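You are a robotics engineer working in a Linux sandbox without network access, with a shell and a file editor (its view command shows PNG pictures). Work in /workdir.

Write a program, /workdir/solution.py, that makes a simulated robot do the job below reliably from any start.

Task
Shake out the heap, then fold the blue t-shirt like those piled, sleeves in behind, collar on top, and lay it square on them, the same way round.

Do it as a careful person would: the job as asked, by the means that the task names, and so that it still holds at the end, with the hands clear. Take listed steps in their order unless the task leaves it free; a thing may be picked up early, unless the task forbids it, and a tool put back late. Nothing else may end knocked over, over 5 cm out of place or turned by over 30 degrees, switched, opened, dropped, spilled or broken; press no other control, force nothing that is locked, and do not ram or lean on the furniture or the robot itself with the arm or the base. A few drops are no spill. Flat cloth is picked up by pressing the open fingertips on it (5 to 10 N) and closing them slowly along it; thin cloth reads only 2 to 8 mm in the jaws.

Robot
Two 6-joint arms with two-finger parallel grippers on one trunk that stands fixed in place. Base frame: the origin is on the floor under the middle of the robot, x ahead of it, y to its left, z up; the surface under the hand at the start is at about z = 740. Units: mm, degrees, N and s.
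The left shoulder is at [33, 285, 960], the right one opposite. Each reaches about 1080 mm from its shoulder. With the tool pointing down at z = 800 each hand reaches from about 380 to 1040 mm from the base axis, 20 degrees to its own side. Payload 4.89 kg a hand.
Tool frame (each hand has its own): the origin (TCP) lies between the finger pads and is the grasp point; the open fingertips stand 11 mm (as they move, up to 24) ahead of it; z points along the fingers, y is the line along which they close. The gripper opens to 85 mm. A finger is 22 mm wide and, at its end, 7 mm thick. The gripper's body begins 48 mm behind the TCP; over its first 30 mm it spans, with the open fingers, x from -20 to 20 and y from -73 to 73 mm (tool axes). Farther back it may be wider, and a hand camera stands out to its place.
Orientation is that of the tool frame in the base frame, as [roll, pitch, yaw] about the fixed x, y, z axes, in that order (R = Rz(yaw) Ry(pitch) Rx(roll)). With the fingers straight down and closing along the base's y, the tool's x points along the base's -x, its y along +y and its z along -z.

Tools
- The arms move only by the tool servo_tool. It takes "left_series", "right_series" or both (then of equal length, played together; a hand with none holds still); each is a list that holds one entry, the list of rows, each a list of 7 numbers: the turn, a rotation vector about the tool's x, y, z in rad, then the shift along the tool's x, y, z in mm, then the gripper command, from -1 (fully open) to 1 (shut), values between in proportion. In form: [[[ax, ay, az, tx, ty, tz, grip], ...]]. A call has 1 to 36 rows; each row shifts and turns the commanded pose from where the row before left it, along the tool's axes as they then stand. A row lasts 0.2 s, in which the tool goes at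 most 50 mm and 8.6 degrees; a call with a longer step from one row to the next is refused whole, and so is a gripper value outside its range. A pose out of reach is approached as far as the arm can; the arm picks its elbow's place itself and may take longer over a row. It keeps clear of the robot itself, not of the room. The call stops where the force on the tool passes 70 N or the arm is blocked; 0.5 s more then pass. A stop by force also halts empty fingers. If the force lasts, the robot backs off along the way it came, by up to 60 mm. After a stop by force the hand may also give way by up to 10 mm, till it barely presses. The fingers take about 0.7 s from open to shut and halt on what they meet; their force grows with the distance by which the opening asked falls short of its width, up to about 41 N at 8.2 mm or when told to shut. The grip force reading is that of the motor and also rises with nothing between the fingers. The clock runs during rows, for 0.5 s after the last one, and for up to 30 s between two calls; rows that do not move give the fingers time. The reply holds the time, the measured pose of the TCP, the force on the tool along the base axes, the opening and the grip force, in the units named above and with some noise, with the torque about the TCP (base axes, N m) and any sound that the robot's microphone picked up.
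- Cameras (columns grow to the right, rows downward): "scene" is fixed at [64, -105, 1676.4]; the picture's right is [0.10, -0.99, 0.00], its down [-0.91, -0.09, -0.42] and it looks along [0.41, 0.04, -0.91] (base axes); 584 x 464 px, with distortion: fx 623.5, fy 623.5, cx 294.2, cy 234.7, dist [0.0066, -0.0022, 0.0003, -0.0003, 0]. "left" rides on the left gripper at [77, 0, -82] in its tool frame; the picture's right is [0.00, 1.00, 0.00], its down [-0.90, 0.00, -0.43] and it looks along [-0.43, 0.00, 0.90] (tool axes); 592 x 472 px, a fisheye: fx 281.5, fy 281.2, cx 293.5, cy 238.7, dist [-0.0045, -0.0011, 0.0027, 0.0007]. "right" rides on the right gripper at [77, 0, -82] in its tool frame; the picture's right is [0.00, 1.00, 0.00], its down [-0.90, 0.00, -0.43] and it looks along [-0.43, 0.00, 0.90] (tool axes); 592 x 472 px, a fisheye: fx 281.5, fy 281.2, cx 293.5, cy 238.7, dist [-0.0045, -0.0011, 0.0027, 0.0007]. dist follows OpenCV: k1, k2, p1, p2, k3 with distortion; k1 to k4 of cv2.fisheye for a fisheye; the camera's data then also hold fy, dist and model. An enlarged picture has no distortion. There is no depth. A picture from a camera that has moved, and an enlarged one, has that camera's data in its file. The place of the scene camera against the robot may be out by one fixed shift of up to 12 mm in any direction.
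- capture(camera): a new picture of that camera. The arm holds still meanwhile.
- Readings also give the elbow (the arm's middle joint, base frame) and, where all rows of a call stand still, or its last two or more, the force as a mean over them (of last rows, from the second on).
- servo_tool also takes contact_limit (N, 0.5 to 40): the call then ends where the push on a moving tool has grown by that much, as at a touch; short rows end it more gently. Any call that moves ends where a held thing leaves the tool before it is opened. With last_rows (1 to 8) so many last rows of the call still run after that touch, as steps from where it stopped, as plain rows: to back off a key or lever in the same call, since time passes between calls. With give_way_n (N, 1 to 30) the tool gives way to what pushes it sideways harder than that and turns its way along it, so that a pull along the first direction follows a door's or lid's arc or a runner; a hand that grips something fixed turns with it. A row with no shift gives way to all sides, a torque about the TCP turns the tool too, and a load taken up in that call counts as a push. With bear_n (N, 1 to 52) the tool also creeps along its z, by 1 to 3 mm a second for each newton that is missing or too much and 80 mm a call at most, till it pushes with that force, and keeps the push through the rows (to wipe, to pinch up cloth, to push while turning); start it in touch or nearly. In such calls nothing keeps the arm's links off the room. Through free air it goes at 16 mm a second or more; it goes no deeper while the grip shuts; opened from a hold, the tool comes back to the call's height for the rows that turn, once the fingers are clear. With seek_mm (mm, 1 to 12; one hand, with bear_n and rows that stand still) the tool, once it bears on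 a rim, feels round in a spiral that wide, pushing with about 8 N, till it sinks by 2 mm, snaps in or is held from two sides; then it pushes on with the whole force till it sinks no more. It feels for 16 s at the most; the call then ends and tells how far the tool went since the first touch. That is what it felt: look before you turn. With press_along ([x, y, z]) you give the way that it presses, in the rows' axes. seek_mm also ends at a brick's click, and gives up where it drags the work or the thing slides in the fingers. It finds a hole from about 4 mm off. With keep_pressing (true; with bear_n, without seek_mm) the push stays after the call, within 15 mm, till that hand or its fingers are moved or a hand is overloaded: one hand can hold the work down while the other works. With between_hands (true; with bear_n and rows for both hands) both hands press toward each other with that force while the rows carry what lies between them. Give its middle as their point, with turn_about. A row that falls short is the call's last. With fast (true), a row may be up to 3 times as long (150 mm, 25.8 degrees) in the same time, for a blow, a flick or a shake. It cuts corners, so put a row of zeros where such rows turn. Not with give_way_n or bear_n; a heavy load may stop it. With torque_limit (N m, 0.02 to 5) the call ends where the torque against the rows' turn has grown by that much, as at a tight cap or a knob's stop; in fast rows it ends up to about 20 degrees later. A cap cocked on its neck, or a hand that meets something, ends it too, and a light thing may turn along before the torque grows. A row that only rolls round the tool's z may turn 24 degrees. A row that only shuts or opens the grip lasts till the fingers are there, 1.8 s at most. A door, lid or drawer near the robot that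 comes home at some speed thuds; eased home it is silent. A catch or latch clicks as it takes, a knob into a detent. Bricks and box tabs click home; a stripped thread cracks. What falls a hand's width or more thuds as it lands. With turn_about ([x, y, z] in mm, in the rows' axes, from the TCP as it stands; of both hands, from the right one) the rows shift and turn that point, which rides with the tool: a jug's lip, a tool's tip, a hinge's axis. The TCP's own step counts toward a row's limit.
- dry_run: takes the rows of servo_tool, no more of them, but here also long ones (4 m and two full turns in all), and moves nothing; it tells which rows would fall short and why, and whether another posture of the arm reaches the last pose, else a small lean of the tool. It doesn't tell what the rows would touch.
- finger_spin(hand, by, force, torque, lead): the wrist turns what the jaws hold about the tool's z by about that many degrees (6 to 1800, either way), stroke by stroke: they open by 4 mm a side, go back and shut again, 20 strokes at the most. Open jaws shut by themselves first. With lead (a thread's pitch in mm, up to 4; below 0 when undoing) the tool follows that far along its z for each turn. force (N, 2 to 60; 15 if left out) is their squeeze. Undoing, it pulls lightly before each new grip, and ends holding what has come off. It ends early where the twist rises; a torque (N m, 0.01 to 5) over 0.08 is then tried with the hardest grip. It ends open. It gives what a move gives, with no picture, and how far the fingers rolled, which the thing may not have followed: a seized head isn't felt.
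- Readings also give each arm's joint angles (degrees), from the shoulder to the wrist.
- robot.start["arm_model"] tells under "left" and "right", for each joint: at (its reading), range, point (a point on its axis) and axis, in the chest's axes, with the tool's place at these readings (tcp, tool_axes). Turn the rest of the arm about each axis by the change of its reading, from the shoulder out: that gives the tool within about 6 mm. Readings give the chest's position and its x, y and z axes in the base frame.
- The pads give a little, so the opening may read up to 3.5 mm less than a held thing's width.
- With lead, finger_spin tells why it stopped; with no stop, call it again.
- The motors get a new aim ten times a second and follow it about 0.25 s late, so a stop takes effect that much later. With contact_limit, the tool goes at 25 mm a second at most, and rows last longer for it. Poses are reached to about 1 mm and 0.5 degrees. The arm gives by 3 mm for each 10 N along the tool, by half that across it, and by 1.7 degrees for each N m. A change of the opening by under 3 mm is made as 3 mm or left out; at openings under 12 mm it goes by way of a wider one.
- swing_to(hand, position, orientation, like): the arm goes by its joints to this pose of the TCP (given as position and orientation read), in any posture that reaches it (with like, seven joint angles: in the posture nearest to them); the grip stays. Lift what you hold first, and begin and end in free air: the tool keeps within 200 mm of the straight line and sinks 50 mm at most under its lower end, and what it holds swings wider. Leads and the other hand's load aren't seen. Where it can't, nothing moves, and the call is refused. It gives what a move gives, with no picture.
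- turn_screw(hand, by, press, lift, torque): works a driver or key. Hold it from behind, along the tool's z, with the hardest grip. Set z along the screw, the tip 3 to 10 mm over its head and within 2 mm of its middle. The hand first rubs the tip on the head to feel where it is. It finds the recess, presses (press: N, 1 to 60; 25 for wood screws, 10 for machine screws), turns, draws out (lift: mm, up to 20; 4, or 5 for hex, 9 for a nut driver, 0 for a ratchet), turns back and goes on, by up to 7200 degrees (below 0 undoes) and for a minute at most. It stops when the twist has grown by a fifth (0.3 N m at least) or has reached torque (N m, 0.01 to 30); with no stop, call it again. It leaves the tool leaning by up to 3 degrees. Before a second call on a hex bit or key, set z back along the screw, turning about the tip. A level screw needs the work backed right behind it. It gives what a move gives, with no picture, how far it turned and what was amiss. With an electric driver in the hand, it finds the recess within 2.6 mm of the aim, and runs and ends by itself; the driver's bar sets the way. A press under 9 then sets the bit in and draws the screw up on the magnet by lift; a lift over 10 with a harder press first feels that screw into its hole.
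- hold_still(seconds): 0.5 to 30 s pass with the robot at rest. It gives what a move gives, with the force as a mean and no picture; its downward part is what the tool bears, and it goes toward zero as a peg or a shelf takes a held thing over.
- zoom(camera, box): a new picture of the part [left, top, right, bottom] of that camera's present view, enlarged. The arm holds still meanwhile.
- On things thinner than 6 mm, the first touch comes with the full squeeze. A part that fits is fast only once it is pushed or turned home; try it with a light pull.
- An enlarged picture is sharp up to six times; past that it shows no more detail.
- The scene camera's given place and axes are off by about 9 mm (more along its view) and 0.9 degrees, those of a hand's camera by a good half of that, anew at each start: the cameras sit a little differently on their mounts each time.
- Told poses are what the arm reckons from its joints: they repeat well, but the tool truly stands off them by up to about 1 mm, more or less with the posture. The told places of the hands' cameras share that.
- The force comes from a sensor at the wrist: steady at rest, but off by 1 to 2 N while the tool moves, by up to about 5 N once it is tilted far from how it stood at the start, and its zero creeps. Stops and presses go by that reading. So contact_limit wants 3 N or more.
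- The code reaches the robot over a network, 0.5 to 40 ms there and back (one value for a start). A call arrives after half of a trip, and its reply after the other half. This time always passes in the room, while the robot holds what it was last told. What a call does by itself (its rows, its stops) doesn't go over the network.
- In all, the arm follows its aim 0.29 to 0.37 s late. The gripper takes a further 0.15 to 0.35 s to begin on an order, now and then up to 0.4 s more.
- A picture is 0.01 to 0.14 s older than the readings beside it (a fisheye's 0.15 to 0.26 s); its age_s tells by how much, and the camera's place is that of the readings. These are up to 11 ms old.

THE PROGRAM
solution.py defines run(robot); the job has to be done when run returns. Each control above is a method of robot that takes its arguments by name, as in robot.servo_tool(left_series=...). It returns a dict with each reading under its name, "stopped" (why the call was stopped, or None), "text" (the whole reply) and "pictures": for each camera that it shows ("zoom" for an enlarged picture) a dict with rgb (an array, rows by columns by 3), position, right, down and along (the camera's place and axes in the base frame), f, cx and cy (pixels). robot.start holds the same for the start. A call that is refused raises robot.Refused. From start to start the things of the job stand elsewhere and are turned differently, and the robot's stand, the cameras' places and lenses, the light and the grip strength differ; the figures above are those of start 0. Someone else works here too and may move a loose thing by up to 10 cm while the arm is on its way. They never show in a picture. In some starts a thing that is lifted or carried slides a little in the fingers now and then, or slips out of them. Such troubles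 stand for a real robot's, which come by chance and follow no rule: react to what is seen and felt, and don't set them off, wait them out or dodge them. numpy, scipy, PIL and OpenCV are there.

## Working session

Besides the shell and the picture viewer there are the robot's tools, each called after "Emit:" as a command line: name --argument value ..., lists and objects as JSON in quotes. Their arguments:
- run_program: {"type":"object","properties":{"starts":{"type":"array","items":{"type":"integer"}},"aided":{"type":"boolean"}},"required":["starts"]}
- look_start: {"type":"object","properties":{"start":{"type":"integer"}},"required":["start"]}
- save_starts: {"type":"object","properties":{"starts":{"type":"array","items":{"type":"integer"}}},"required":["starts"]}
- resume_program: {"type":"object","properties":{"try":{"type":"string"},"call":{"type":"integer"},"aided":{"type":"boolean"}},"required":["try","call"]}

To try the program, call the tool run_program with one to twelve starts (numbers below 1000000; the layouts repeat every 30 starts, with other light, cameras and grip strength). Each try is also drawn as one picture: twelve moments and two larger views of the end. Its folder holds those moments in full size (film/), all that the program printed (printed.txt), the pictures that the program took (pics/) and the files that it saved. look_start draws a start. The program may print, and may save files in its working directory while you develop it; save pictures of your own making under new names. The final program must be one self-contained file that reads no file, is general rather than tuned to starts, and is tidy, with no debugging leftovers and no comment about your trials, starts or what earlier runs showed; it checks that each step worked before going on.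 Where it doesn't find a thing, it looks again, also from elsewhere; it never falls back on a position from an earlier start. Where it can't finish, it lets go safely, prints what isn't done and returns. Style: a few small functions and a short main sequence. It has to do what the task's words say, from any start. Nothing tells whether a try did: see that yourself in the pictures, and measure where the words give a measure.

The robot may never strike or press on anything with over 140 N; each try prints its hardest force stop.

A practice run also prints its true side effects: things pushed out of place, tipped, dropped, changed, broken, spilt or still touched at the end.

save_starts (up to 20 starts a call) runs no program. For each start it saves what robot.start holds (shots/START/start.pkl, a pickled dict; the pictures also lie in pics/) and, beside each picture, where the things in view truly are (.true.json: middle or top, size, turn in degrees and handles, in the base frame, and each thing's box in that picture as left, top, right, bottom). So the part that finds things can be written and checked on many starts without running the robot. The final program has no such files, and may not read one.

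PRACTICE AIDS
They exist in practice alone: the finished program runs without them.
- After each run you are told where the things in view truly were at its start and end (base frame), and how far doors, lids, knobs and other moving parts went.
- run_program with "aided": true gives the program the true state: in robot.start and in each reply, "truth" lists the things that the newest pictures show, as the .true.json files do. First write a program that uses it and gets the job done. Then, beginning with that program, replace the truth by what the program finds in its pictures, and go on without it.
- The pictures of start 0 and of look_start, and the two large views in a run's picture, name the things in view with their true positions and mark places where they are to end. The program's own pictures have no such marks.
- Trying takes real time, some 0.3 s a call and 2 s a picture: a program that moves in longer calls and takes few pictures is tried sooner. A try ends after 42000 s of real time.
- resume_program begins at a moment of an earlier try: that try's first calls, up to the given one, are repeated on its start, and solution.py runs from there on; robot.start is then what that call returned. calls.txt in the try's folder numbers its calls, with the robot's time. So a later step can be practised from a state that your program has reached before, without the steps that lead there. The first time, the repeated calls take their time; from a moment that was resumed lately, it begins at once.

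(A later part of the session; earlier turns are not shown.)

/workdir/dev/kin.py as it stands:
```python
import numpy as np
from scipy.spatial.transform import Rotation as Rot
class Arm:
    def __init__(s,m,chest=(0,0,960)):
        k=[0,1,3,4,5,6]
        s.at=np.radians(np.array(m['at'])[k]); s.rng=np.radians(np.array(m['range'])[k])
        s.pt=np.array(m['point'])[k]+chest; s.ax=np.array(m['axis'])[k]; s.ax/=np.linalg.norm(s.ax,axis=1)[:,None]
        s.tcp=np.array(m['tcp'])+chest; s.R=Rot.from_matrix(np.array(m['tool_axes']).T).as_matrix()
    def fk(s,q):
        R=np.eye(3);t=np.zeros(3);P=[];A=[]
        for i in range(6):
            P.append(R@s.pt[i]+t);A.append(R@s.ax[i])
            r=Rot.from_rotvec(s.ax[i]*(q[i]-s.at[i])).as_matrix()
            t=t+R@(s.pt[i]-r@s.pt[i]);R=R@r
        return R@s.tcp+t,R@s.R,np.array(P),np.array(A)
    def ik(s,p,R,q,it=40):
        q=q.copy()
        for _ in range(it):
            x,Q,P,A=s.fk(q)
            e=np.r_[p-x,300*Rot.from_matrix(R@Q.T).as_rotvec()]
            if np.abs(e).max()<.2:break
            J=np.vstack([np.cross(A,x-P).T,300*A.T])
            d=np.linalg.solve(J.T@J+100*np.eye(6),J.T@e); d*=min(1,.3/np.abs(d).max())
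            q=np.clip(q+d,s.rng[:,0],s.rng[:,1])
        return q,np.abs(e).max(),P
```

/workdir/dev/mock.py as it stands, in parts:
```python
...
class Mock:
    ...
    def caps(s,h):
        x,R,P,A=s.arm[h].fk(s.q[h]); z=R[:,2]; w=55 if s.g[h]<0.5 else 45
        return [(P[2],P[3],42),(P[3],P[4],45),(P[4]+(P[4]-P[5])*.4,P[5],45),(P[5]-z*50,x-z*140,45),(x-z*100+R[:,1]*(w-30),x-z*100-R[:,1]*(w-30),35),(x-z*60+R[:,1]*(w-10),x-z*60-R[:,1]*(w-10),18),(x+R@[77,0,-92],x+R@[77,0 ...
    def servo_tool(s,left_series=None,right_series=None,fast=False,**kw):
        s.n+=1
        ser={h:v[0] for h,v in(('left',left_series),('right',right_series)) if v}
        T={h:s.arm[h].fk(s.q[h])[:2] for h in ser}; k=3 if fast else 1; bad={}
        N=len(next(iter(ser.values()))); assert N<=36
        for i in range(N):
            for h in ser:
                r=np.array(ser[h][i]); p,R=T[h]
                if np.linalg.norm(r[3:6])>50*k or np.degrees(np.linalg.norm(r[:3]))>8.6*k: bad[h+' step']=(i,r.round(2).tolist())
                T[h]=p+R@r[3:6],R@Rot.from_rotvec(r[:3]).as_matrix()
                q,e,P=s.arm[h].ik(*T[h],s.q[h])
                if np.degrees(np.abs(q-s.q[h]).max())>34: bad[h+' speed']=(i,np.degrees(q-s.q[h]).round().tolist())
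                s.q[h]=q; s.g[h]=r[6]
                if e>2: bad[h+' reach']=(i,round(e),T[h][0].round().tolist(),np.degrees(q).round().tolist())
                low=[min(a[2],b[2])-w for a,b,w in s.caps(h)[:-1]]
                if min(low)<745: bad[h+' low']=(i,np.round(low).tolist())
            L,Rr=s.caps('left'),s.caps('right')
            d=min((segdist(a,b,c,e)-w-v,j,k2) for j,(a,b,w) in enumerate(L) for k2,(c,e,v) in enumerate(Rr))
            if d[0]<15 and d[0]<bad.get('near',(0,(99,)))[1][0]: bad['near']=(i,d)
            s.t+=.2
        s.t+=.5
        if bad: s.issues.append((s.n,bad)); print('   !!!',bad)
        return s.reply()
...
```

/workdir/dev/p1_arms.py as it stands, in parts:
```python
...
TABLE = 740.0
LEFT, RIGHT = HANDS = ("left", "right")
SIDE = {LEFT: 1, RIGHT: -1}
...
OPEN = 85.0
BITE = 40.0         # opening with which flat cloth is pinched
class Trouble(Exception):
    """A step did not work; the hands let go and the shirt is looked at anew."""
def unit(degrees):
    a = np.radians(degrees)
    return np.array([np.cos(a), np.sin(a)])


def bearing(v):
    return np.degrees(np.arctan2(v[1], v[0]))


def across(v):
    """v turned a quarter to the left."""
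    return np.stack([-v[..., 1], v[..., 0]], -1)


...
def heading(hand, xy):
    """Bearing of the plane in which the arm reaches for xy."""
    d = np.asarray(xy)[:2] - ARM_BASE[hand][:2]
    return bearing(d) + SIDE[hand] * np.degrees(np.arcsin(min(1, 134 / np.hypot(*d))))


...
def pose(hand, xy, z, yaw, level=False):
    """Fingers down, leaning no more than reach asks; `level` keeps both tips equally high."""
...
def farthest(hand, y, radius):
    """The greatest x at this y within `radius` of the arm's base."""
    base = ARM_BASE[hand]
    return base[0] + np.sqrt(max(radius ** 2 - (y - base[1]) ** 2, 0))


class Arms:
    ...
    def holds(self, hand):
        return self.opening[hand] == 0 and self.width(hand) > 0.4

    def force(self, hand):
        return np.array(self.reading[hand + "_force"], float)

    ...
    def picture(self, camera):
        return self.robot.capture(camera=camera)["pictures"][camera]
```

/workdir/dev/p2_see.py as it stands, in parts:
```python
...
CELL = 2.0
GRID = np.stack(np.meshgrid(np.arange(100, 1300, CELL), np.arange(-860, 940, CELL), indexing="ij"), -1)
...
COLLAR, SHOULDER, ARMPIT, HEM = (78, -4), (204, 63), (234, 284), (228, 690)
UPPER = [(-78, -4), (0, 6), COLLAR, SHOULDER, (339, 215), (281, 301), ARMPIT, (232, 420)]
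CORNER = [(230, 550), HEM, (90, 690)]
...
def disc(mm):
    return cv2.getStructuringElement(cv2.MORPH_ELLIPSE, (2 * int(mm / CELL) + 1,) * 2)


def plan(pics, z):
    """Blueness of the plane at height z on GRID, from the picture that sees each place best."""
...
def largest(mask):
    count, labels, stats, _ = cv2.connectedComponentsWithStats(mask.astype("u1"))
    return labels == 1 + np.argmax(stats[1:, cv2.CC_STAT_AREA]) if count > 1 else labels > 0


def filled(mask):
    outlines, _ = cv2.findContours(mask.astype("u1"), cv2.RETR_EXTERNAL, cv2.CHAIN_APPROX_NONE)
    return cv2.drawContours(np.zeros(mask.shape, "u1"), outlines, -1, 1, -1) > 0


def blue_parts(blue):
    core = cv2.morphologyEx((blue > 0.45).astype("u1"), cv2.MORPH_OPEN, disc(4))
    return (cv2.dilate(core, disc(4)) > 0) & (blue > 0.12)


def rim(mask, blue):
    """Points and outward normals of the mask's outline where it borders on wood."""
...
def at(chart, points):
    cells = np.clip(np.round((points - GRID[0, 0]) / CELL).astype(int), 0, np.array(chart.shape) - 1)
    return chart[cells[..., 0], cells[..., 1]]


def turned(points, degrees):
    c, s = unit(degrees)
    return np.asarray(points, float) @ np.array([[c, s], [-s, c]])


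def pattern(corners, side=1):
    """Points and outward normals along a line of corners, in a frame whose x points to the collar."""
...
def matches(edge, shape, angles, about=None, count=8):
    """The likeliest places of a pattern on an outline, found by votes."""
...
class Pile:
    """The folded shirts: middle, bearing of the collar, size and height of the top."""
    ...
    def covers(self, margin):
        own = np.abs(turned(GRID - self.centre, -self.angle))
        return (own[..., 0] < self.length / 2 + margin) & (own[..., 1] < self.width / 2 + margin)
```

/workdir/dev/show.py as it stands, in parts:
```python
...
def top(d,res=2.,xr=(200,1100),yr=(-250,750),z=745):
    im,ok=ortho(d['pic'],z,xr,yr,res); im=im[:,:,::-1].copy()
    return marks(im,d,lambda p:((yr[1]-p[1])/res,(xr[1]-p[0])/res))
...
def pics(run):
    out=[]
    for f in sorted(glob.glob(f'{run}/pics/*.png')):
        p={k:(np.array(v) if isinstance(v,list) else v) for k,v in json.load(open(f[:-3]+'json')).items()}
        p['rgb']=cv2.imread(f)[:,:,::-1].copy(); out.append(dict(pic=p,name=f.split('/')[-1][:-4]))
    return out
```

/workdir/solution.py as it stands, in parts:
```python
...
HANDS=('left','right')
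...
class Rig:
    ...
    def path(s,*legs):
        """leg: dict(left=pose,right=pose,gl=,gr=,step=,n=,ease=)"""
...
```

```bash
cd /workdir; cat > dev/p3_shirt.py <<'E'

class Bench:
    """The table's edges and the pile."""

    def __init__(self, pics):
        blue = plan(pics, TABLE)
        wood = largest(cv2.morphologyEx((blue < -0.2).astype("u1"), cv2.MORPH_OPEN, disc(10)))
        xs, ys = GRID[wood.sum(1) * CELL > 250, 0, 0], GRID[0, wood.sum(0) * CELL > 200, 1]
        if not len(xs) or not len(ys):
            raise Trouble("the table is not in view")
        self.near, self.far, self.left = xs[0], xs[-1], ys[-1]
        self.pile = Pile([p for p in pics if p["position"][1] < 0])


class Shirt:
    """The loose shirt as seen from above."""

    def __init__(self, pics, bench, z=TABLE + 5):
        self.blue = plan(pics, z)
        beyond = (GRID[..., 0] > bench.far + 40) | (GRID[..., 1] > bench.left + 40)
        self.blue[bench.pile.covers(22) | beyond | (GRID[..., 0] < bench.near - 60)] = np.nan
        parts = blue_parts(self.blue)
        self.mask = filled(largest(cv2.morphologyEx(parts.astype("u1"), cv2.MORPH_CLOSE, disc(6))))
        self.points = GRID[self.mask]
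        if len(self.points) * CELL ** 2 < 6000:
            raise Trouble("the shirt is not in view")
        self.edge = rim(self.mask, self.blue)
        self.depth = cv2.distanceTransform(self.mask.astype("u1"), cv2.DIST_L2, 5) * CELL
        shade = cv2.medianBlur((np.nan_to_num(self.blue, nan=1).clip(0, 1) * 255).astype("u1"), 31) / 255
        self.lettering = GRID[(self.depth > 8) & (self.blue < shade - 0.3)]

    def tip(self, score, inset=14):
        """The point, a little inside the outline, at which `score` is highest."""
        inside = GRID[self.depth >= min(inset, self.depth.max())]
        return inside[np.argmax(score(inside))]

    def last_cloth(self, start, way, inset):
        """Going from `start` along `way`: the point that lies `inset` before the cloth ends."""
        line = start + np.arange(0, 160.0)[:, None] * way
        return line[np.argmin(np.r_[at(self.mask, line[:-1]), False])] - inset * way

    def flanks(self):
        """The sides of the shirt that lie flat from collar to armpit, the clearest first."""
        found = []
        for side in (1, -1):
            fits = [Flank(self, m, side) for m in matches(self.edge, pattern(UPPER, side), range(0, 360, 6))]
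            found += sorted(fits, key=lambda f: -f.score)[:1]
        return sorted(found, key=lambda f: -f.score)


class Flank:
    """One side of the shirt: shoulder, sleeve and side seam, and the hem's corner if it lies square."""

    def __init__(self, shirt, match, side):
        self.shirt, self.match, self.side = shirt, match, side
        self.up, self.out = unit(match.angle), side * unit(match.angle + 90)
        out, down = np.meshgrid(np.arange(0, 200, 20), np.arange(90, 500, 20))
        self.score = match.share - 2 * np.mean(at(shirt.blue, match.place(side * out, down)) < -0.1)
        shape = pattern(CORNER, side)
        expected = match.origin + turned(shape[0].mean(0), match.angle)
        corners = matches(shirt.edge, shape, match.angle + np.arange(-18, 19, 6), expected, 3)
        self.corner = min(corners, key=lambda m: m.misfit, default=None)
        own = turned(shirt.lettering - match.origin, -match.angle)
        self.lettering = np.sum((np.abs(own[:, 0] + 185) < 45) & (np.abs(own[:, 1]) < 110)) * CELL ** 2

    def square(self):
        if self.corner is None or self.corner.share < 0.75:
            return False
        seam = self.corner.place(self.side * HEM[0], HEM[1]) - self.match.place(self.side * ARMPIT[0], ARMPIT[1])
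        return abs(np.linalg.norm(seam) - HEM[1] + ARMPIT[1]) < 40 and abs(seam @ self.out) < 45

    def shoulder(self, out):
        return self.shirt.last_cloth(self.match.place(self.side * out, 100), self.up, 20)

    def hem(self, out):
        return self.shirt.last_cloth(self.corner.place(self.side * out, HEM[1] - 60), -unit(self.corner.angle), 20)

    def hem_corner(self):
        expected = self.match.place(self.side * HEM[0], HEM[1])
        return self.shirt.tip(lambda p: p @ (0.5 * self.out - self.up) - 1e3 * (np.linalg.norm(p - expected, axis=1) > 170))


class Strip:
    """The shirt with both sides folded in, measured along its length from the collar."""

    def __init__(self, shirt):
        centre = shirt.points.mean(0)
        up = np.linalg.eigh(np.cov((shirt.points - centre).T))[1][:, 1]
        self.lettering = len(shirt.lettering) * CELL ** 2
        if self.lettering and (np.median(shirt.lettering, 0) - centre) @ up < 0:
            up = -up
        points = turned(shirt.points - centre, -bearing(up))
        collar, hem = np.percentile(points[:, 0], [99.9, 0.6]) + [1, -4]
        stations = np.linspace(collar - 50, hem + 25, 40)
        slices = [points[np.abs(points[:, 0] - s) < 4, 1] for s in stations]
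        sides = [np.array([f(s) if len(s) else 0 for s in slices]) for f in (np.max, np.min)]
        lines = [robust_line(stations, s) for s in sides]
        self.bulge = max(np.max(sign * (s - np.polyval(line, stations))) for sign, s, line in zip((1, -1), sides, lines))
        self.hollow = max(np.max(sign * (np.polyval(line, stations) - s)) for sign, s, line in zip((1, -1), sides, lines))
        middle, self.widths = (lines[0] + lines[1]) / 2, lines[0] - lines[1] + [0, CELL]
        self.up = turned(unit(np.degrees(np.arctan(middle[0]))), bearing(up))
        self.collar = centre + turned([collar, np.polyval(middle, collar)], bearing(up))
        self.length, self.start = collar - hem, collar
        own = turned(shirt.lettering - self.collar, -bearing(self.up))
        self.off_centre = np.mean(np.percentile(own[:, 1], [3, 97])) if self.lettering else np.inf

    def width(self, down):
        return np.polyval(self.widths, self.start - down)

    def place(self, out, down):
        return self.collar - down * self.up + out * across(self.up)


def robust_line(x, y):
    weights = np.ones(len(x))
    for _ in range(8):
        line = np.polyfit(x, y, 1, w=weights)
        weights = 1 / np.hypot(y - np.polyval(line, x), 3)
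    return line

E
cat > dev/p4_do.py <<'E'

# ---------------------------------------------------------------- handling

def look_poses(bench):
    """Both cameras look down on the free part of the table, each from its own end."""
    middle = (max(bench.near, 330) + bench.far) / 2 - 40
    y = bench.pile.left + 170
    return {LEFT: pose(LEFT, (min(middle, 780), bench.left - 210), TABLE + 340, -90),
            RIGHT: pose(RIGHT, (min(middle, farthest(RIGHT, y, 790)), y), TABLE + 340, 90)}


def let_go(arms, bench, slide=(0, 0)):
    """Open a little, slide off the cloth and rise to look."""
    ends = {h: arms.pose[h] + [*slide, 6, 0, 0, 0] for h in HANDS}
    arms.go({"grip": dict.fromkeys(HANDS, 30.0)}, dict(ends, step=30),
            {h: pose(h, p, p[2] + 70, p[3]) for h, p in ends.items()},
            dict(look_poses(bench), grip=dict.fromkeys(HANDS, OPEN)))


def look(arms, bench):
    return Shirt([arms.picture(h) for h in HANDS], bench)


def pinch(arms, spots, z=TABLE, bite=BITE):
    """Press the open fingertips on the cloth at each hand's (xy, yaw) and close them along it."""
    def over(height):
        return {h: pose(h, xy, z + height, yaw, level=True) for h, (xy, yaw) in spots.items()}

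    arms.go(dict(over(90), grip=dict.fromkeys(spots, bite)), dict(over(25), step=70), over(6))
    closing = [{"grip": dict.fromkeys(spots, w)} for w in (bite, bite, *np.linspace(bite, 13, RAMP)[1:], 0.0)]
    arms.go(*closing, bear_n=7)
    if not all(arms.holds(h) for h in spots):
        raise Trouble("the pinch took no cloth")


class Hold:
    """Both hands on the cloth: the line between them is carried about as one."""

    def __init__(self, arms):
        self.arms = arms
        left, right = arms.pose[LEFT], arms.pose[RIGHT]
        self.centre, self.z = (left + right)[:2] / 2, (left + right)[2] / 2
        self.span, self.angle = np.linalg.norm((left - right)[:2]), bearing(left - right)
        self.yaw = {LEFT: -180, RIGHT: 0}

    def to(self, centre=None, z=None, step=90, dip=0, **changes):
        """A leg to a new place; the left hand goes `dip` lower than the right."""
        vars(self).update(changes)
        self.centre = self.centre if centre is None else np.asarray(centre, float)
        self.z = self.z if z is None else z
        half = unit(self.angle) * self.span / 2
        leg = {h: pose(h, self.centre + SIDE[h] * half, self.z - dip * (h == LEFT), self.angle + self.yaw[h])
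               for h in HANDS}
        return dict(leg, step=step)

    def go(self, *legs):
        self.arms.go(*legs)
        if not all(self.arms.holds(h) for h in HANDS):
            raise Trouble("the cloth slipped from the fingers")

    def lift(self, centre, z, angle=90):
        start, turn = np.r_[self.centre, self.z + 50], angle - self.angle
        legs = [self.to(z=self.z + 50)]
        for share in (0.33, 0.67, 1):
            place = start + (np.r_[centre, z] - start) * [share, share, min(1, 1.25 * share)]
            legs.append(self.to(place[:2], place[2], angle=angle - turn * (1 - share)))
        return legs

    def pull(self):
        return (self.arms.force(RIGHT) - self.arms.force(LEFT))[:2] @ unit(self.angle) / 2

    def stretch(self, most):
        """Draw the hands apart until the cloth between them is taut."""
        slack = self.pull()
        while self.span < most and self.pull() - slack < TAUT:
            step = 35 if self.pull() - slack < 0.6 else 15
            self.go(self.to(self.centre - unit(self.angle) * step / 2, span=self.span + step))
            note("stretch", self.span, self.pull(), slack)  #DBG

    def shake(self):
        z = self.z
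        return [self.to(z=z + rise, step=130) for rise in (110, 0, 110, 0, 0, 0)]


def spread(arms, bench, way, most):
    """Lift what both hands hold, stretch and shake it, and lay it flat moving along x (way is 1 or -1)."""
    hold, drop = Hold(arms), 520
    y = min(bench.pile.left + 40 + hold.span / 2, bench.left - 90 - hold.span / 2)
    reach = min(bench.far - 50, farthest(RIGHT, y - hold.span / 2 - 50, 1000))
    ends = (max(reach - drop - 60, 330), reach)[::way] if way > 0 else (reach, max(bench.near + 20, reach - drop - 40))
    hold.span -= 30
    hold.go(*hold.lift((ends[0], y), TABLE + drop))
    hold.stretch(most)
    y = hold.centre[1]
    legs = hold.shake()
    for share, height in ((0.12, 0.93), (0.55, 0.5), (0.92, 0.13)):
        legs.append(hold.to((np.interp(share, (0, 1), ends), y), TABLE + height * drop, step=60))
    hold.go(*legs, hold.to((ends[1], y), TABLE + 16, step=45))
    let_go(arms, bench, (20 * way, 0))


def fold_sides(arms, bench, flank, width):
    """Lift the shirt along one fold line and lay it down over its other side, both sleeves behind."""
    way = 1 if flank.out[0] > 0 else -1
    shoulder, hem = flank.shoulder(width / 2), flank.hem((width - TAPER) / 2)
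    line = bearing(hem - shoulder)
    note("fold", shoulder, hem, way)  #DBG
    pinch(arms, {LEFT: (hem, line - 180), RIGHT: (shoulder, line)})
    hold = Hold(arms)
    y = min(bench.pile.left + 70 + hold.span / 2, bench.left - 75 - hold.span / 2)
    near = np.clip(farthest(RIGHT, y, 880) - 15, bench.near + 30, bench.far - width - 90)
    crease = near if way > 0 else near + width
    hang, flap = width - BITE / 2, UPPER[4][0] - width / 2
    hold.span -= 20
    hold.go(*hold.lift((crease + way * flap, y), TABLE + hang + flap + 25))
    hold.stretch(hold.span + 60)
    y = hold.centre[1]
    hold.go(*hold.shake(),
            hold.to((crease + way * flap, y), TABLE + hang + flap, step=45, dip=TAPER / 2),
            hold.to((crease, y), TABLE + hang, step=45, dip=TAPER), hold.to(dip=TAPER),
            hold.to((crease + way * (hang - 30), y), TABLE + 40, step=45, angle=90 + way * np.degrees(TAPER / hold.span)),
            hold.to((crease + way * (hang - TAPER / 2 - 4), y), TABLE + 16, step=30))
    let_go(arms, bench, (25 * way, 0))


def lay_on_pile(arms, bench, strip):
    """Lift the strip by its middle, so that it folds in half, and lay it on the pile, collar on top."""
    pile = bench.pile
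    length = max(pile.length + 6, (strip.length + 20) / 2)
    out, yaw = strip.width(length) / 2 - 16, bearing(strip.up) + 90
    pinch(arms, {h: (strip.place(SIDE[h] * out, length), yaw) for h in HANDS}, TABLE + 4)
    hold, hang, up = Hold(arms), length - BITE / 2, unit(pile.angle)
    hold.yaw = {LEFT: 0, RIGHT: 0}
    end = pile.centre - up * (length / 2 - BITE / 2)
    start, z = end + up * hang, pile.top + hang + 25
    hold.go(hold.to(z=hold.z + 40, step=40), hold.to(z=z - 40, step=70), *hold.lift(start, z, pile.angle + 90)[1:],
            hold.to(), hold.to(), hold.to())
    snap(arms, "over pile")  #DBG
    hold.go(hold.to(end + up * (hang - 30), z - 25, step=30), hold.to(end + up * 25, pile.top + 60, step=45),
            hold.to(end, pile.top + 22, step=30))
    slide = -up * 25
    ends = {h: arms.pose[h] + [*slide, 8, 0, 0, 0] for h in HANDS}
    arms.go({"grip": dict.fromkeys(HANDS, 30.0)}, dict(ends, step=30),
            {h: pose(h, p, p[2] + 80, p[3]) for h, p in ends.items()},
            {LEFT: pose(LEFT, (600, pile.left + 250), TABLE + 380, 0), RIGHT: pile_pose(pile), "grip": dict.fromkeys(HANDS, OPEN)})


def pile_pose(pile):
    return pose(RIGHT, pile.centre - [10, 0], TABLE + 380, 0)


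def survey(arms):
    arms.go({h: pose(h, (540, 260 * SIDE[h]), TABLE + 460, 0) for h in HANDS} | {"grip": dict.fromkeys(HANDS, OPEN)})
    return [arms.picture(h) for h in HANDS]


RAMP, TAUT, TAPER = 3, 1.5, 30
E
cat > dev/debug.py <<'E'


import pickle, time
np.set_printoptions(precision=1, suppress=True, linewidth=200)
def note(*a):
    with open('log.txt', 'a') as f: print(*[round(float(x), 2) if isinstance(x, (float, np.floating)) else x for x in a], file=f)
def snap(arms, tag, cams=('scene', 'right')):
    note('snap', tag)
    for c in cams: arms.picture(c)
class Logged:
    def __init__(s, robot):
        s.r, s.start, s.Refused, s.n, s.t = robot, robot.start, robot.Refused, 0, robot.start.get('time', 0); s.t0 = time.time()
    def servo_tool(s, **k):
        t = time.time(); r = s.r.servo_tool(**k); s.n += 1
        n = len(next(v for a, v in k.items() if 'series' in a)[0])
        note(f"#{s.n} rows {n}{' bear' if 'bear_n' in k else ''} t={r['time']:.1f} (+{r['time']-s.t:.1f}) real {time.time()-t:.0f}",
             *[f"|{h[0]} {np.round(r[h+'_position']).astype(int)} F{np.array(r[h+'_force'])} w{r[h+'_grip_width']:.1f}" for h in HANDS if h+'_series' in k], r['stopped'] or '')
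        if r['stopped'] or 'bear_n' in k: open('texts.txt', 'a').write(f"#{s.n}\n{r['text']}\n")
        s.t = r['time']; return r
    def keep(s, r, c):
        s.n += 1; tr = [t for t in r.get('truth') or [] if 'works' in t['name']]
        if type(s.r).__name__ != 'Mock':
            pickle.dump(dict(pic=r['pictures'][c], truth=tr[0] if tr else None, time=r.get('time')), open(f'c{s.n:03d}_{c}.pkl', 'wb'))
        note(f'#{s.n} cap {c}', *([np.array(tr[0]['own_corners']).astype(int).tolist(), tr[0]['neck'], tr[0]['lies_open']] if tr and c == 'right' else []))
        return r
    def capture(s, camera): return s.keep(s.r.capture(camera=camera), camera)
    def zoom(s, **k): return s.keep(s.r.zoom(**k), 'zoom')
    def __getattr__(s, k): return getattr(s.r, k)
def tell(shirt):
    fl = shirt.flanks()
    for f in fl: note('flank', f.side, 'score', f.score, 'share', f.match.share, f.match.origin, f.match.angle, 'corner', f.corner and f.corner.share, f.square(), 'letters', f.lettering)
    return fl
def tell_strip(s):
    note('strip', s.collar, bearing(s.up), 'len', s.length, 'w', s.width(30), s.width(360), s.width(680), 'bulge', s.bulge, s.hollow, 'letters', s.lettering, 'off', s.off_centre)
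E
cat > dev/e4.py <<'E'
def run(robot):
    arms = Arms(Logged(robot))
    bench = Bench(survey(arms)); note(bench.near, bench.far, bench.left, vars(bench.pile))
    arms.go(look_poses(bench))
    shirt = look(arms, bench); f = tell(shirt)[0]
    hem, sh = (f.hem_corner(), f.shoulder(140)) if f.score > .65 else (np.array([900., 635]), np.array([448., 228]))
    note('C1', hem, sh)
    if hem[1] > bench.left - 60: note('hem near the edge')
    line = bearing(hem - sh)
    pinch(arms, {LEFT: (hem, -90), RIGHT: (sh, line)})
    snap(arms, 'pinched', HANDS)
    spread(arms, bench, -1, 720)
    shirt = look(arms, bench); snap(arms, 'C1', ['scene']); fl = [f for f in tell(shirt) if f.square() and f.score > .6]
    if not fl: return
    fold_sides(arms, bench, fl[0], bench.pile.width + 5)
    shirt = look(arms, bench); snap(arms, 'C2', ['scene']); strip = Strip(shirt); tell_strip(strip)
    if strip.width(360) > 340 or strip.bulge > 60: return
    lay_on_pile(arms, bench, strip)
    snap(arms, 'end', HANDS)
E
cat > dev/mk.sh <<'E'
cd /workdir/dev; cat p1_arms.py p2_see.py p3_shirt.py p4_do.py debug.py $1 > ../solution.py
E
cat > dev/m3.py <<'E'
# kinematic check of the handling steps on every layout, with made-up cloth
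import sys,os,glob; sys.path[:0]=['/workdir','/workdir/dev']; os.chdir('/tmp')
import solution as S, numpy as np, types
from mock import Mock
from show import pics
def bench(s):
    D=[d['pic'] for d in pics(glob.glob(f'/workdir/runs/00[789]_start{s}')[0]) if d['name'][:3]!='000'][:2]
    return S.Bench(D)
def caps_left(m,b):
    w=max(max(a[1],c[1])+r for a,c,r in m.caps('left')[:5])+15
    f=max(max(a[0],c[0])+r for h in S.HANDS for a,c,r in m.caps(h))
    return w-b.left,f-b.far
if __name__=='__main__':
  for s in map(int,sys.argv[1:]):
    b=bench(s); m=Mock(s); m.bench=b; a=S.Arms(S.Logged(m)); print('==',s,b.near,b.far,b.left,round(b.pile.left))
    S.survey(a); a.go(S.look_poses(b)); pl=b.pile.left
    xr=min(b.far-50,S.farthest('right',pl,1000))
    for way in(1,-1):
        print('C1',way); S.pinch(a,{'left':((xr,b.left-90),-90),'right':((max(xr-470,b.near+25),b.left-470),37)})
        S.spread(a,b,way,660); 
        x=(xr-290 if way>0 else max(b.near+20,xr-560)+290)
        F=types.SimpleNamespace(out=np.array([-way,0]),shoulder=lambda o:np.array([x,pl+50]),hem=lambda o:np.array([x-way*65,min(pl+670,b.left-90)]))
        print('C2'); S.fold_sides(a,b,F,284)
    near=np.clip(S.farthest('right',pl+380,880)-15,b.near+30,b.far-374)
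    st=types.SimpleNamespace(length=690,up=np.array([0,-1.]),width=lambda d:270,place=lambda o,d:np.array([near+140+o,pl+25+d]))
    print('T'); S.lay_on_pile(a,b,st); print(m.t)
E
python3 - <<'E'
s=open('/workdir/dev/mock.py').read()
s=s.replace("            s.t+=.2\n","""            if getattr(s,'bench',None):
                w=max(max(a[1],c[1])+r for a,c,r in L[:7])+15-s.bench.left
                f=max(max(a[0],c[0])+r for a,c,r in L+Rr)-s.bench.far
                if w>125 and w>bad.get('shelf',(0,0))[1]: bad['shelf']=(i,round(w))
                if f>25 and f>bad.get('wall',(0,0))[1]: bad['wall']=(i,round(f))
            for h in ser:
                if abs(np.degrees(s.q[h][2]))>152: bad[h+' elbow']=(i,round(np.degrees(s.q[h][2])))
            s.t+=.2
""")
open('/workdir/dev/mock.py','w').write(s)
E
sh dev/mk.sh e4.py; python3 dev/m3.py 5 14 26 2>&1 | cut -c1-330
```

```text
== 5 392.0 1102.0 674.0 -146
C1 1
   !!! {'left reach': (6, 202, [1022.0, 575.0, 768.0], [-12.0, 95.0, 2.0, 82.0, 112.0, -103.0]), 'left low': (6, [827.0, 824.0, 708.0, 706.0, 672.0, 646.0, 709.0])}
   !!! {'left low': (4, [827.0, 824.0, 708.0, 706.0, 675.0, 650.0, 709.0])}
   !!! {'left low': (1, [914.0, 911.0, 804.0, 802.0, 770.0, 745.0, 781.0])}
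C2
C1 -1
   !!! {'left reach': (6, 202, [1022.0, 575.0, 768.0], [-12.0, 95.0, 2.0, 82.0, 112.0, -103.0]), 'left low': (6, [827.0, 824.0, 708.0, 706.0, 672.0, 646.0, 709.0])}
   !!! {'left low': (4, [827.0, 824.0, 708.0, 706.0, 675.0, 650.0, 709.0])}
   !!! {'left low': (1, [914.0, 911.0, 804.0, 802.0, 770.0, 745.0, 781.0])}
C2
T
77.50000000000041
== 14 444.0 1150.0 804.0 27
C1 1
C2
C1 -1
C2
T
74.3000000000004
== 26 272.0 888.0 468.0 -358
C1 1
   !!! {'wall': (1, 33)}
C2
C1 -1
   !!! {'right elbow': (23, 164), 'right reach': (24, 280, [272.0, -396.0, 759.0], [28.0, 112.0, 146.0, 273.0, 149.0, -110.0]), 'right speed': (21, [5.0, 128.0, 0.0, 108.0, 5.0, 3.0]), 'right low': (24, [674.0, 671.0, 649.0, 648.0, 638.0, 635.0, 715.0])}
   !!! {'right low': (7, [874.0, 871.0, 776.0, 775.0, 749.0, 735.0, 788.0]), 'right reach': (17, 776, [471.0, -245.0, 999.0], [22.0, 1.0, 115.0, 113.0, 122.0, -175.0]), 'right speed': (18, [-5.0, -2.0, -4.0, -1.0, -12.0, 168.0]), 'right elbow': (7, 152)}
C2
T
76.70000000000043
```

```bash
cd /workdir; python3 - <<'E'
s=open('dev/p4_do.py').read()
s=s.replace('''    reach = min(bench.far - 50, farthest(RIGHT, y - hold.span / 2 - 50, 1000))
    ends = (max(reach - drop - 60, 330), reach)[::way] if way > 0 else (reach, max(bench.near + 20, reach - drop - 40))
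''','''    reach = min(bench.far - 65, farthest(RIGHT, y - hold.span / 2, 1000))
    ends = (max(reach - drop - 60, 330), reach) if way > 0 else (reach, max(bench.near + 20, reach - drop - 40, 360))
''')
s=s.replace('''def pinch(arms''','''def easy_yaw(hand, xy, yaw):
    """This yaw, unless the hand has to lean along its arm to get there."""
    return yaw if not pose(hand, xy, TABLE + 90, yaw)[4:].any() else heading(hand, xy)


def pinch(arms''')
open('dev/p4_do.py','w').write(s)
s=open('dev/e4.py').read()
s=s.replace("{LEFT: (hem, -90), RIGHT: (sh, line)}","{LEFT: (hem, easy_yaw(LEFT, hem, -90)), RIGHT: (sh, easy_yaw(RIGHT, sh, line))}")
open('dev/e4.py','w').write(s)
s=open('dev/m3.py').read()
s=s.replace("xr=min(b.far-50,","xr=min(b.far-65,").replace("b.left-90),-90)","b.left-90),S.easy_yaw('left',(xr,b.left-90),-90))").replace("max(b.near+20,xr-560)","max(b.near+20,xr-560,360)").replace("print('C1',way); ","").replace("print('C2'); ","").replace("print('T'); ","").replace("; print(m.t)","")
open('dev/m3.py','w').write(s)
s=open('dev/mock.py').read()
s=s.replace("print('   !!!',bad)","import traceback; print('   !!!',[f.name for f in traceback.extract_stack()[1:-4] if f.name not in('go','play')],bad)")
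open('dev/mock.py','w').write(s)
E
sh dev/mk.sh e4.py; (python3 dev/m3.py 0 1 2 4 5 9 10 > /tmp/a.txt 2>&1 &  python3 dev/m3.py 14 15 22 24 26 28 > /tmp/b.txt 2>&1; wait); cat /tmp/a.txt /tmp/b.txt | cut -c1-300
```

```text
== 0 270.0 892.0 566.0 -227
== 1 442.0 1146.0 618.0 -179
   !!! ['lay_on_pile'] {'near': (5, (np.float64(0.5208128946699446), 2, 3))}
== 2 446.0 1158.0 630.0 -181
   !!! ['lay_on_pile'] {'near': (5, (np.float64(0.14760207568676265), 2, 3))}
== 4 498.0 1188.0 748.0 -37
== 5 392.0 1102.0 674.0 -146
== 9 344.0 1048.0 696.0 -68
== 10 388.0 1100.0 652.0 -94
== 14 444.0 1150.0 804.0 27
== 15 240.0 888.0 470.0 -375
== 22 248.0 942.0 522.0 -216
== 24 244.0 902.0 474.0 -255
== 26 272.0 888.0 468.0 -358
== 28 238.0 898.0 564.0 -223
```

```bash
cd /workdir; python3 - <<'E'
s=open('dev/p4_do.py').read()
s=s.replace("near = np.clip(farthest(RIGHT, y, 880) - 15, bench.near + 30, bench.far - width - 90)","near = min(farthest(RIGHT, y, 865), farthest(LEFT, y, 860) - width, bench.far - width - 90)\n    near = max(near, bench.near + 30)")
open('dev/p4_do.py','w').write(s)
s=open('dev/m3.py').read()
s=s.replace("near=np.clip(S.farthest('right',pl+380,880)-15,b.near+30,b.far-374)","near=max(min(S.farthest('right',pl+380,865),S.farthest('left',pl+380,860)-284,b.far-374),b.near+30)")
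open('dev/m3.py','w').write(s)
E
sh dev/mk.sh e4.py; python3 dev/m3.py 1 5 4 | cut -c1-250
```

```text
== 1 442.0 1146.0 618.0 -179
== 5 392.0 1102.0 674.0 -146
== 4 498.0 1188.0 748.0 -37
```

Emit:
resume_program --try "006_start5" --call 27 --aided true

```text
start 5: the program ran to its end; ended at 66 s after 18 calls; force stops 0; side effects: none; picture: runs/010_start5/film.png
truly, at the start (base frame, mm): blue works t-shirt middle [662.0, 38.0, 786.0], its own corners (two of the hem, then the upper outer ends) [[756.0, -13.0, 742.0], [726.0, 8.0, 741.0], [762.0, 69.0, 770.0], [760.0, 55.0, 744.0]], the middle of its top edge [606.0, 65.0, 819.0], 12% lying open; folded blue t-shirt middle [685.0, -319.0, 777.0], turned -79.0 degrees; folded blue t-shirt middle [698.0, -305.0, 757.0], turned -81.0 degrees; shirt board middle [680.0, -316.0, 744.0], turned -80.0 degrees
truly, at the end (base frame, mm): blue works t-shirt middle [619.0, 114.0, 745.0], its own corners (two of the hem, then the upper outer ends) [[799.0, 439.0, 742.0], [495.0, 474.0, 742.0], [618.0, -49.0, 748.0], [930.0, -70.0, 753.0]], the middle of its top edge [572.0, -184.0, 752.0], 73% lying open
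```

```bash
cd /workdir; cut -c1-230 runs/010_start5/log.txt; head -30 runs/010_start5/texts.txt | cut -c1-200; tail -20 runs/010_start5/calls.txt | tr '\n' ';'
```

```text
#1 rows 4 t=38.5 (+1.5) real 3 |l [ 538  260 1224] F[-0.9 -0.3  1.3] w85.3 |r [ 538 -260 1225] F[ 0.  -0.4  0.4] w85.3 
#2 cap left
#3 cap right [[664, 417, 742], [898, 651, 763], [464, 417, 741], [851, -71, 762]] [516.0, 75.0, 743.0] 0.67
394.0 1106.0 508.0 {'angle': np.float64(10.835212567029856), 'top': 785.0, 'share': np.float64(0.9811320754716981), 'length': np.float64(348.7652610442087), 'width': np.float64(279.947056031515), 'centre': array([ 676.3, -318.9]),
#4 rows 5 t=40.9 (+2.4) real 5 |l [ 710  298 1103] F[-0.7 -0.3  1.1] w85.3 |r [ 711   21 1102] F[-0.2 -0.1 -0.4] w85.3 
#5 cap left
#6 cap right [[664, 417, 742], [898, 651, 763], [464, 417, 741], [851, -71, 762]] [516.0, 75.0, 743.0] 0.67
flank -1 score 0.98 share 0.99 [509.2  66.7] 221.99 corner 0.12 False letters 2408.0
flank 1 score 0.44 share 0.52 [488.6 508.2] 142.56 corner 0.71 False letters 0.0
C1 [902. 536.] [451.2 202.9]
hem near the edge
#7 rows 7 t=43.4 (+2.5) real 16 |l [901 538 770] F[-1.1  0.1  0.5] w40.8 |r [452 202 769] F[0.4 0.  0.2] w40.5 
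#8 rows 5 bear t=51.0 (+7.6) real 208 |l [902 537 768] F[-1.7  0.2  7.2] w4.4 |r [452 202 766] F[ 1.5 -1.2  7.3] w4.1 
snap pinched
#9 cap left
#10 cap right [[664, 417, 742], [907, 647, 762], [464, 411, 741], [841, -77, 760]] [505.0, 88.0, 744.0] 0.65
#11 rows 14 t=55.3 (+4.3) real 100 |l [1004  404 1272] F[-2.4 -0.9  0.3] w4.1 |r [1001 -127 1267] F[-0.2  3.3 -1.6] w3.7 
#12 rows 1 t=56.0 (+0.7) real 20 |l [1002  401 1274] F[-1.3 -2.1 -0.8] w4.1 |r [1000 -163 1272] F[ 0.   4.9 -1.7] w3.7 
stretch 564.91 3.5 2.1
#13 rows 1 t=56.9 (+0.9) real 23 |l [1002  399 1275] F[-2.7 -3.1  0.4] w4.1 |r [1000 -180 1273] F[-0.1  6.5 -1.4] w3.7 
stretch 579.91 4.8 2.1
#14 rows 25 t=62.5 (+5.6) real 131 |l [462 405 778] F[ 0.5 -2.7  1.3] w4.1 |r [ 458 -176  781] F[0.7 3.4 0.3] w3.1 
#15 rows 8 t=66.2 (+3.7) real 51 |l [ 712  296 1103] F[0.4 0.3 0.7] w84.7 |r [ 714   22 1101] F[-0.1  0.6 -0.3] w85.3 
#16 cap left
#17 cap right [[799, 439, 742], [495, 474, 742], [618, -49, 748], [930, -70, 753]] [572.0, -184.0, 752.0] 0.73
snap C1
#18 cap scene
flank 1 score 0.42 share 0.48 [832.8 388.5] 53.75 corner 0.08 False letters 0.0
flank -1 score 0.4 share 0.49 [407.5 368.5] 131.94 corner 1.0 False letters 0.0
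#8
time: 51.0
left_position: [901.7, 537.2, 768.1]
left_orientation: [179.8, -0.3, 90.0]
left_force: [-1.7, 0.2, 7.2]
left_mean force: [-1.64, 0.27, 6.71]
left_torque: [-0.04, 0.01, 0.01]
left_grip_width: 4.4
left_grasp_force: 6.1
left_joint angles: [-17.0, 62.2, 0.0, 50.2, 112.7, 90.2, -107.0]
left_elbow: [421.9, 523.1, 1158.0]
right_position: [452.2, 202.5, 766.1]
right_orientation: [180.0, 0.1, -143.8]
right_force: [1.5, -1.2, 7.3]
right_mean force: [1.19, -0.72, 6.65]
right_torque: [-0.02, -0.05, -0.02]
right_grip_width: 4.1
right_grasp_force: 24.0
right_joint angles: [47.3, 47.5, 0.0, 80.2, 127.7, 90.0, 11.1]
right_elbow: [267.0, -185.1, 1246.9]
left joints allow a turn about the tool's z of: [60.0, -280.0]
right joints allow a turn about the tool's z of: [160.0, -180.0]
chest position: [-0.3, -0.3, 960.0]
chest axes: [[1.0, 0.0, 0.0003], [0.0, 1.0, 0.0002], [-0.0003, -0.0002, 1.0]]
26 36.9 s zoom;27 37.0 s zoom;28 38.5 s servo_tool;29 38.5 s capture;30 38.6 s capture;31 40.9 s servo_tool;32 40.9 s capture;33 40.9 s capture;34 43.4 s servo_tool;35 51.0 s servo_tool;36 51.0 s capture;37 51.0 s capture;38 55.3 s servo_tool;39 56.0 s servo_tool;40 56.9 s servo_tool;41 62.5 s servo_tool;42 66.2 s servo_tool;43 66.2 s capture;44 66.2 s capture;45 66.4 s capture;
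```

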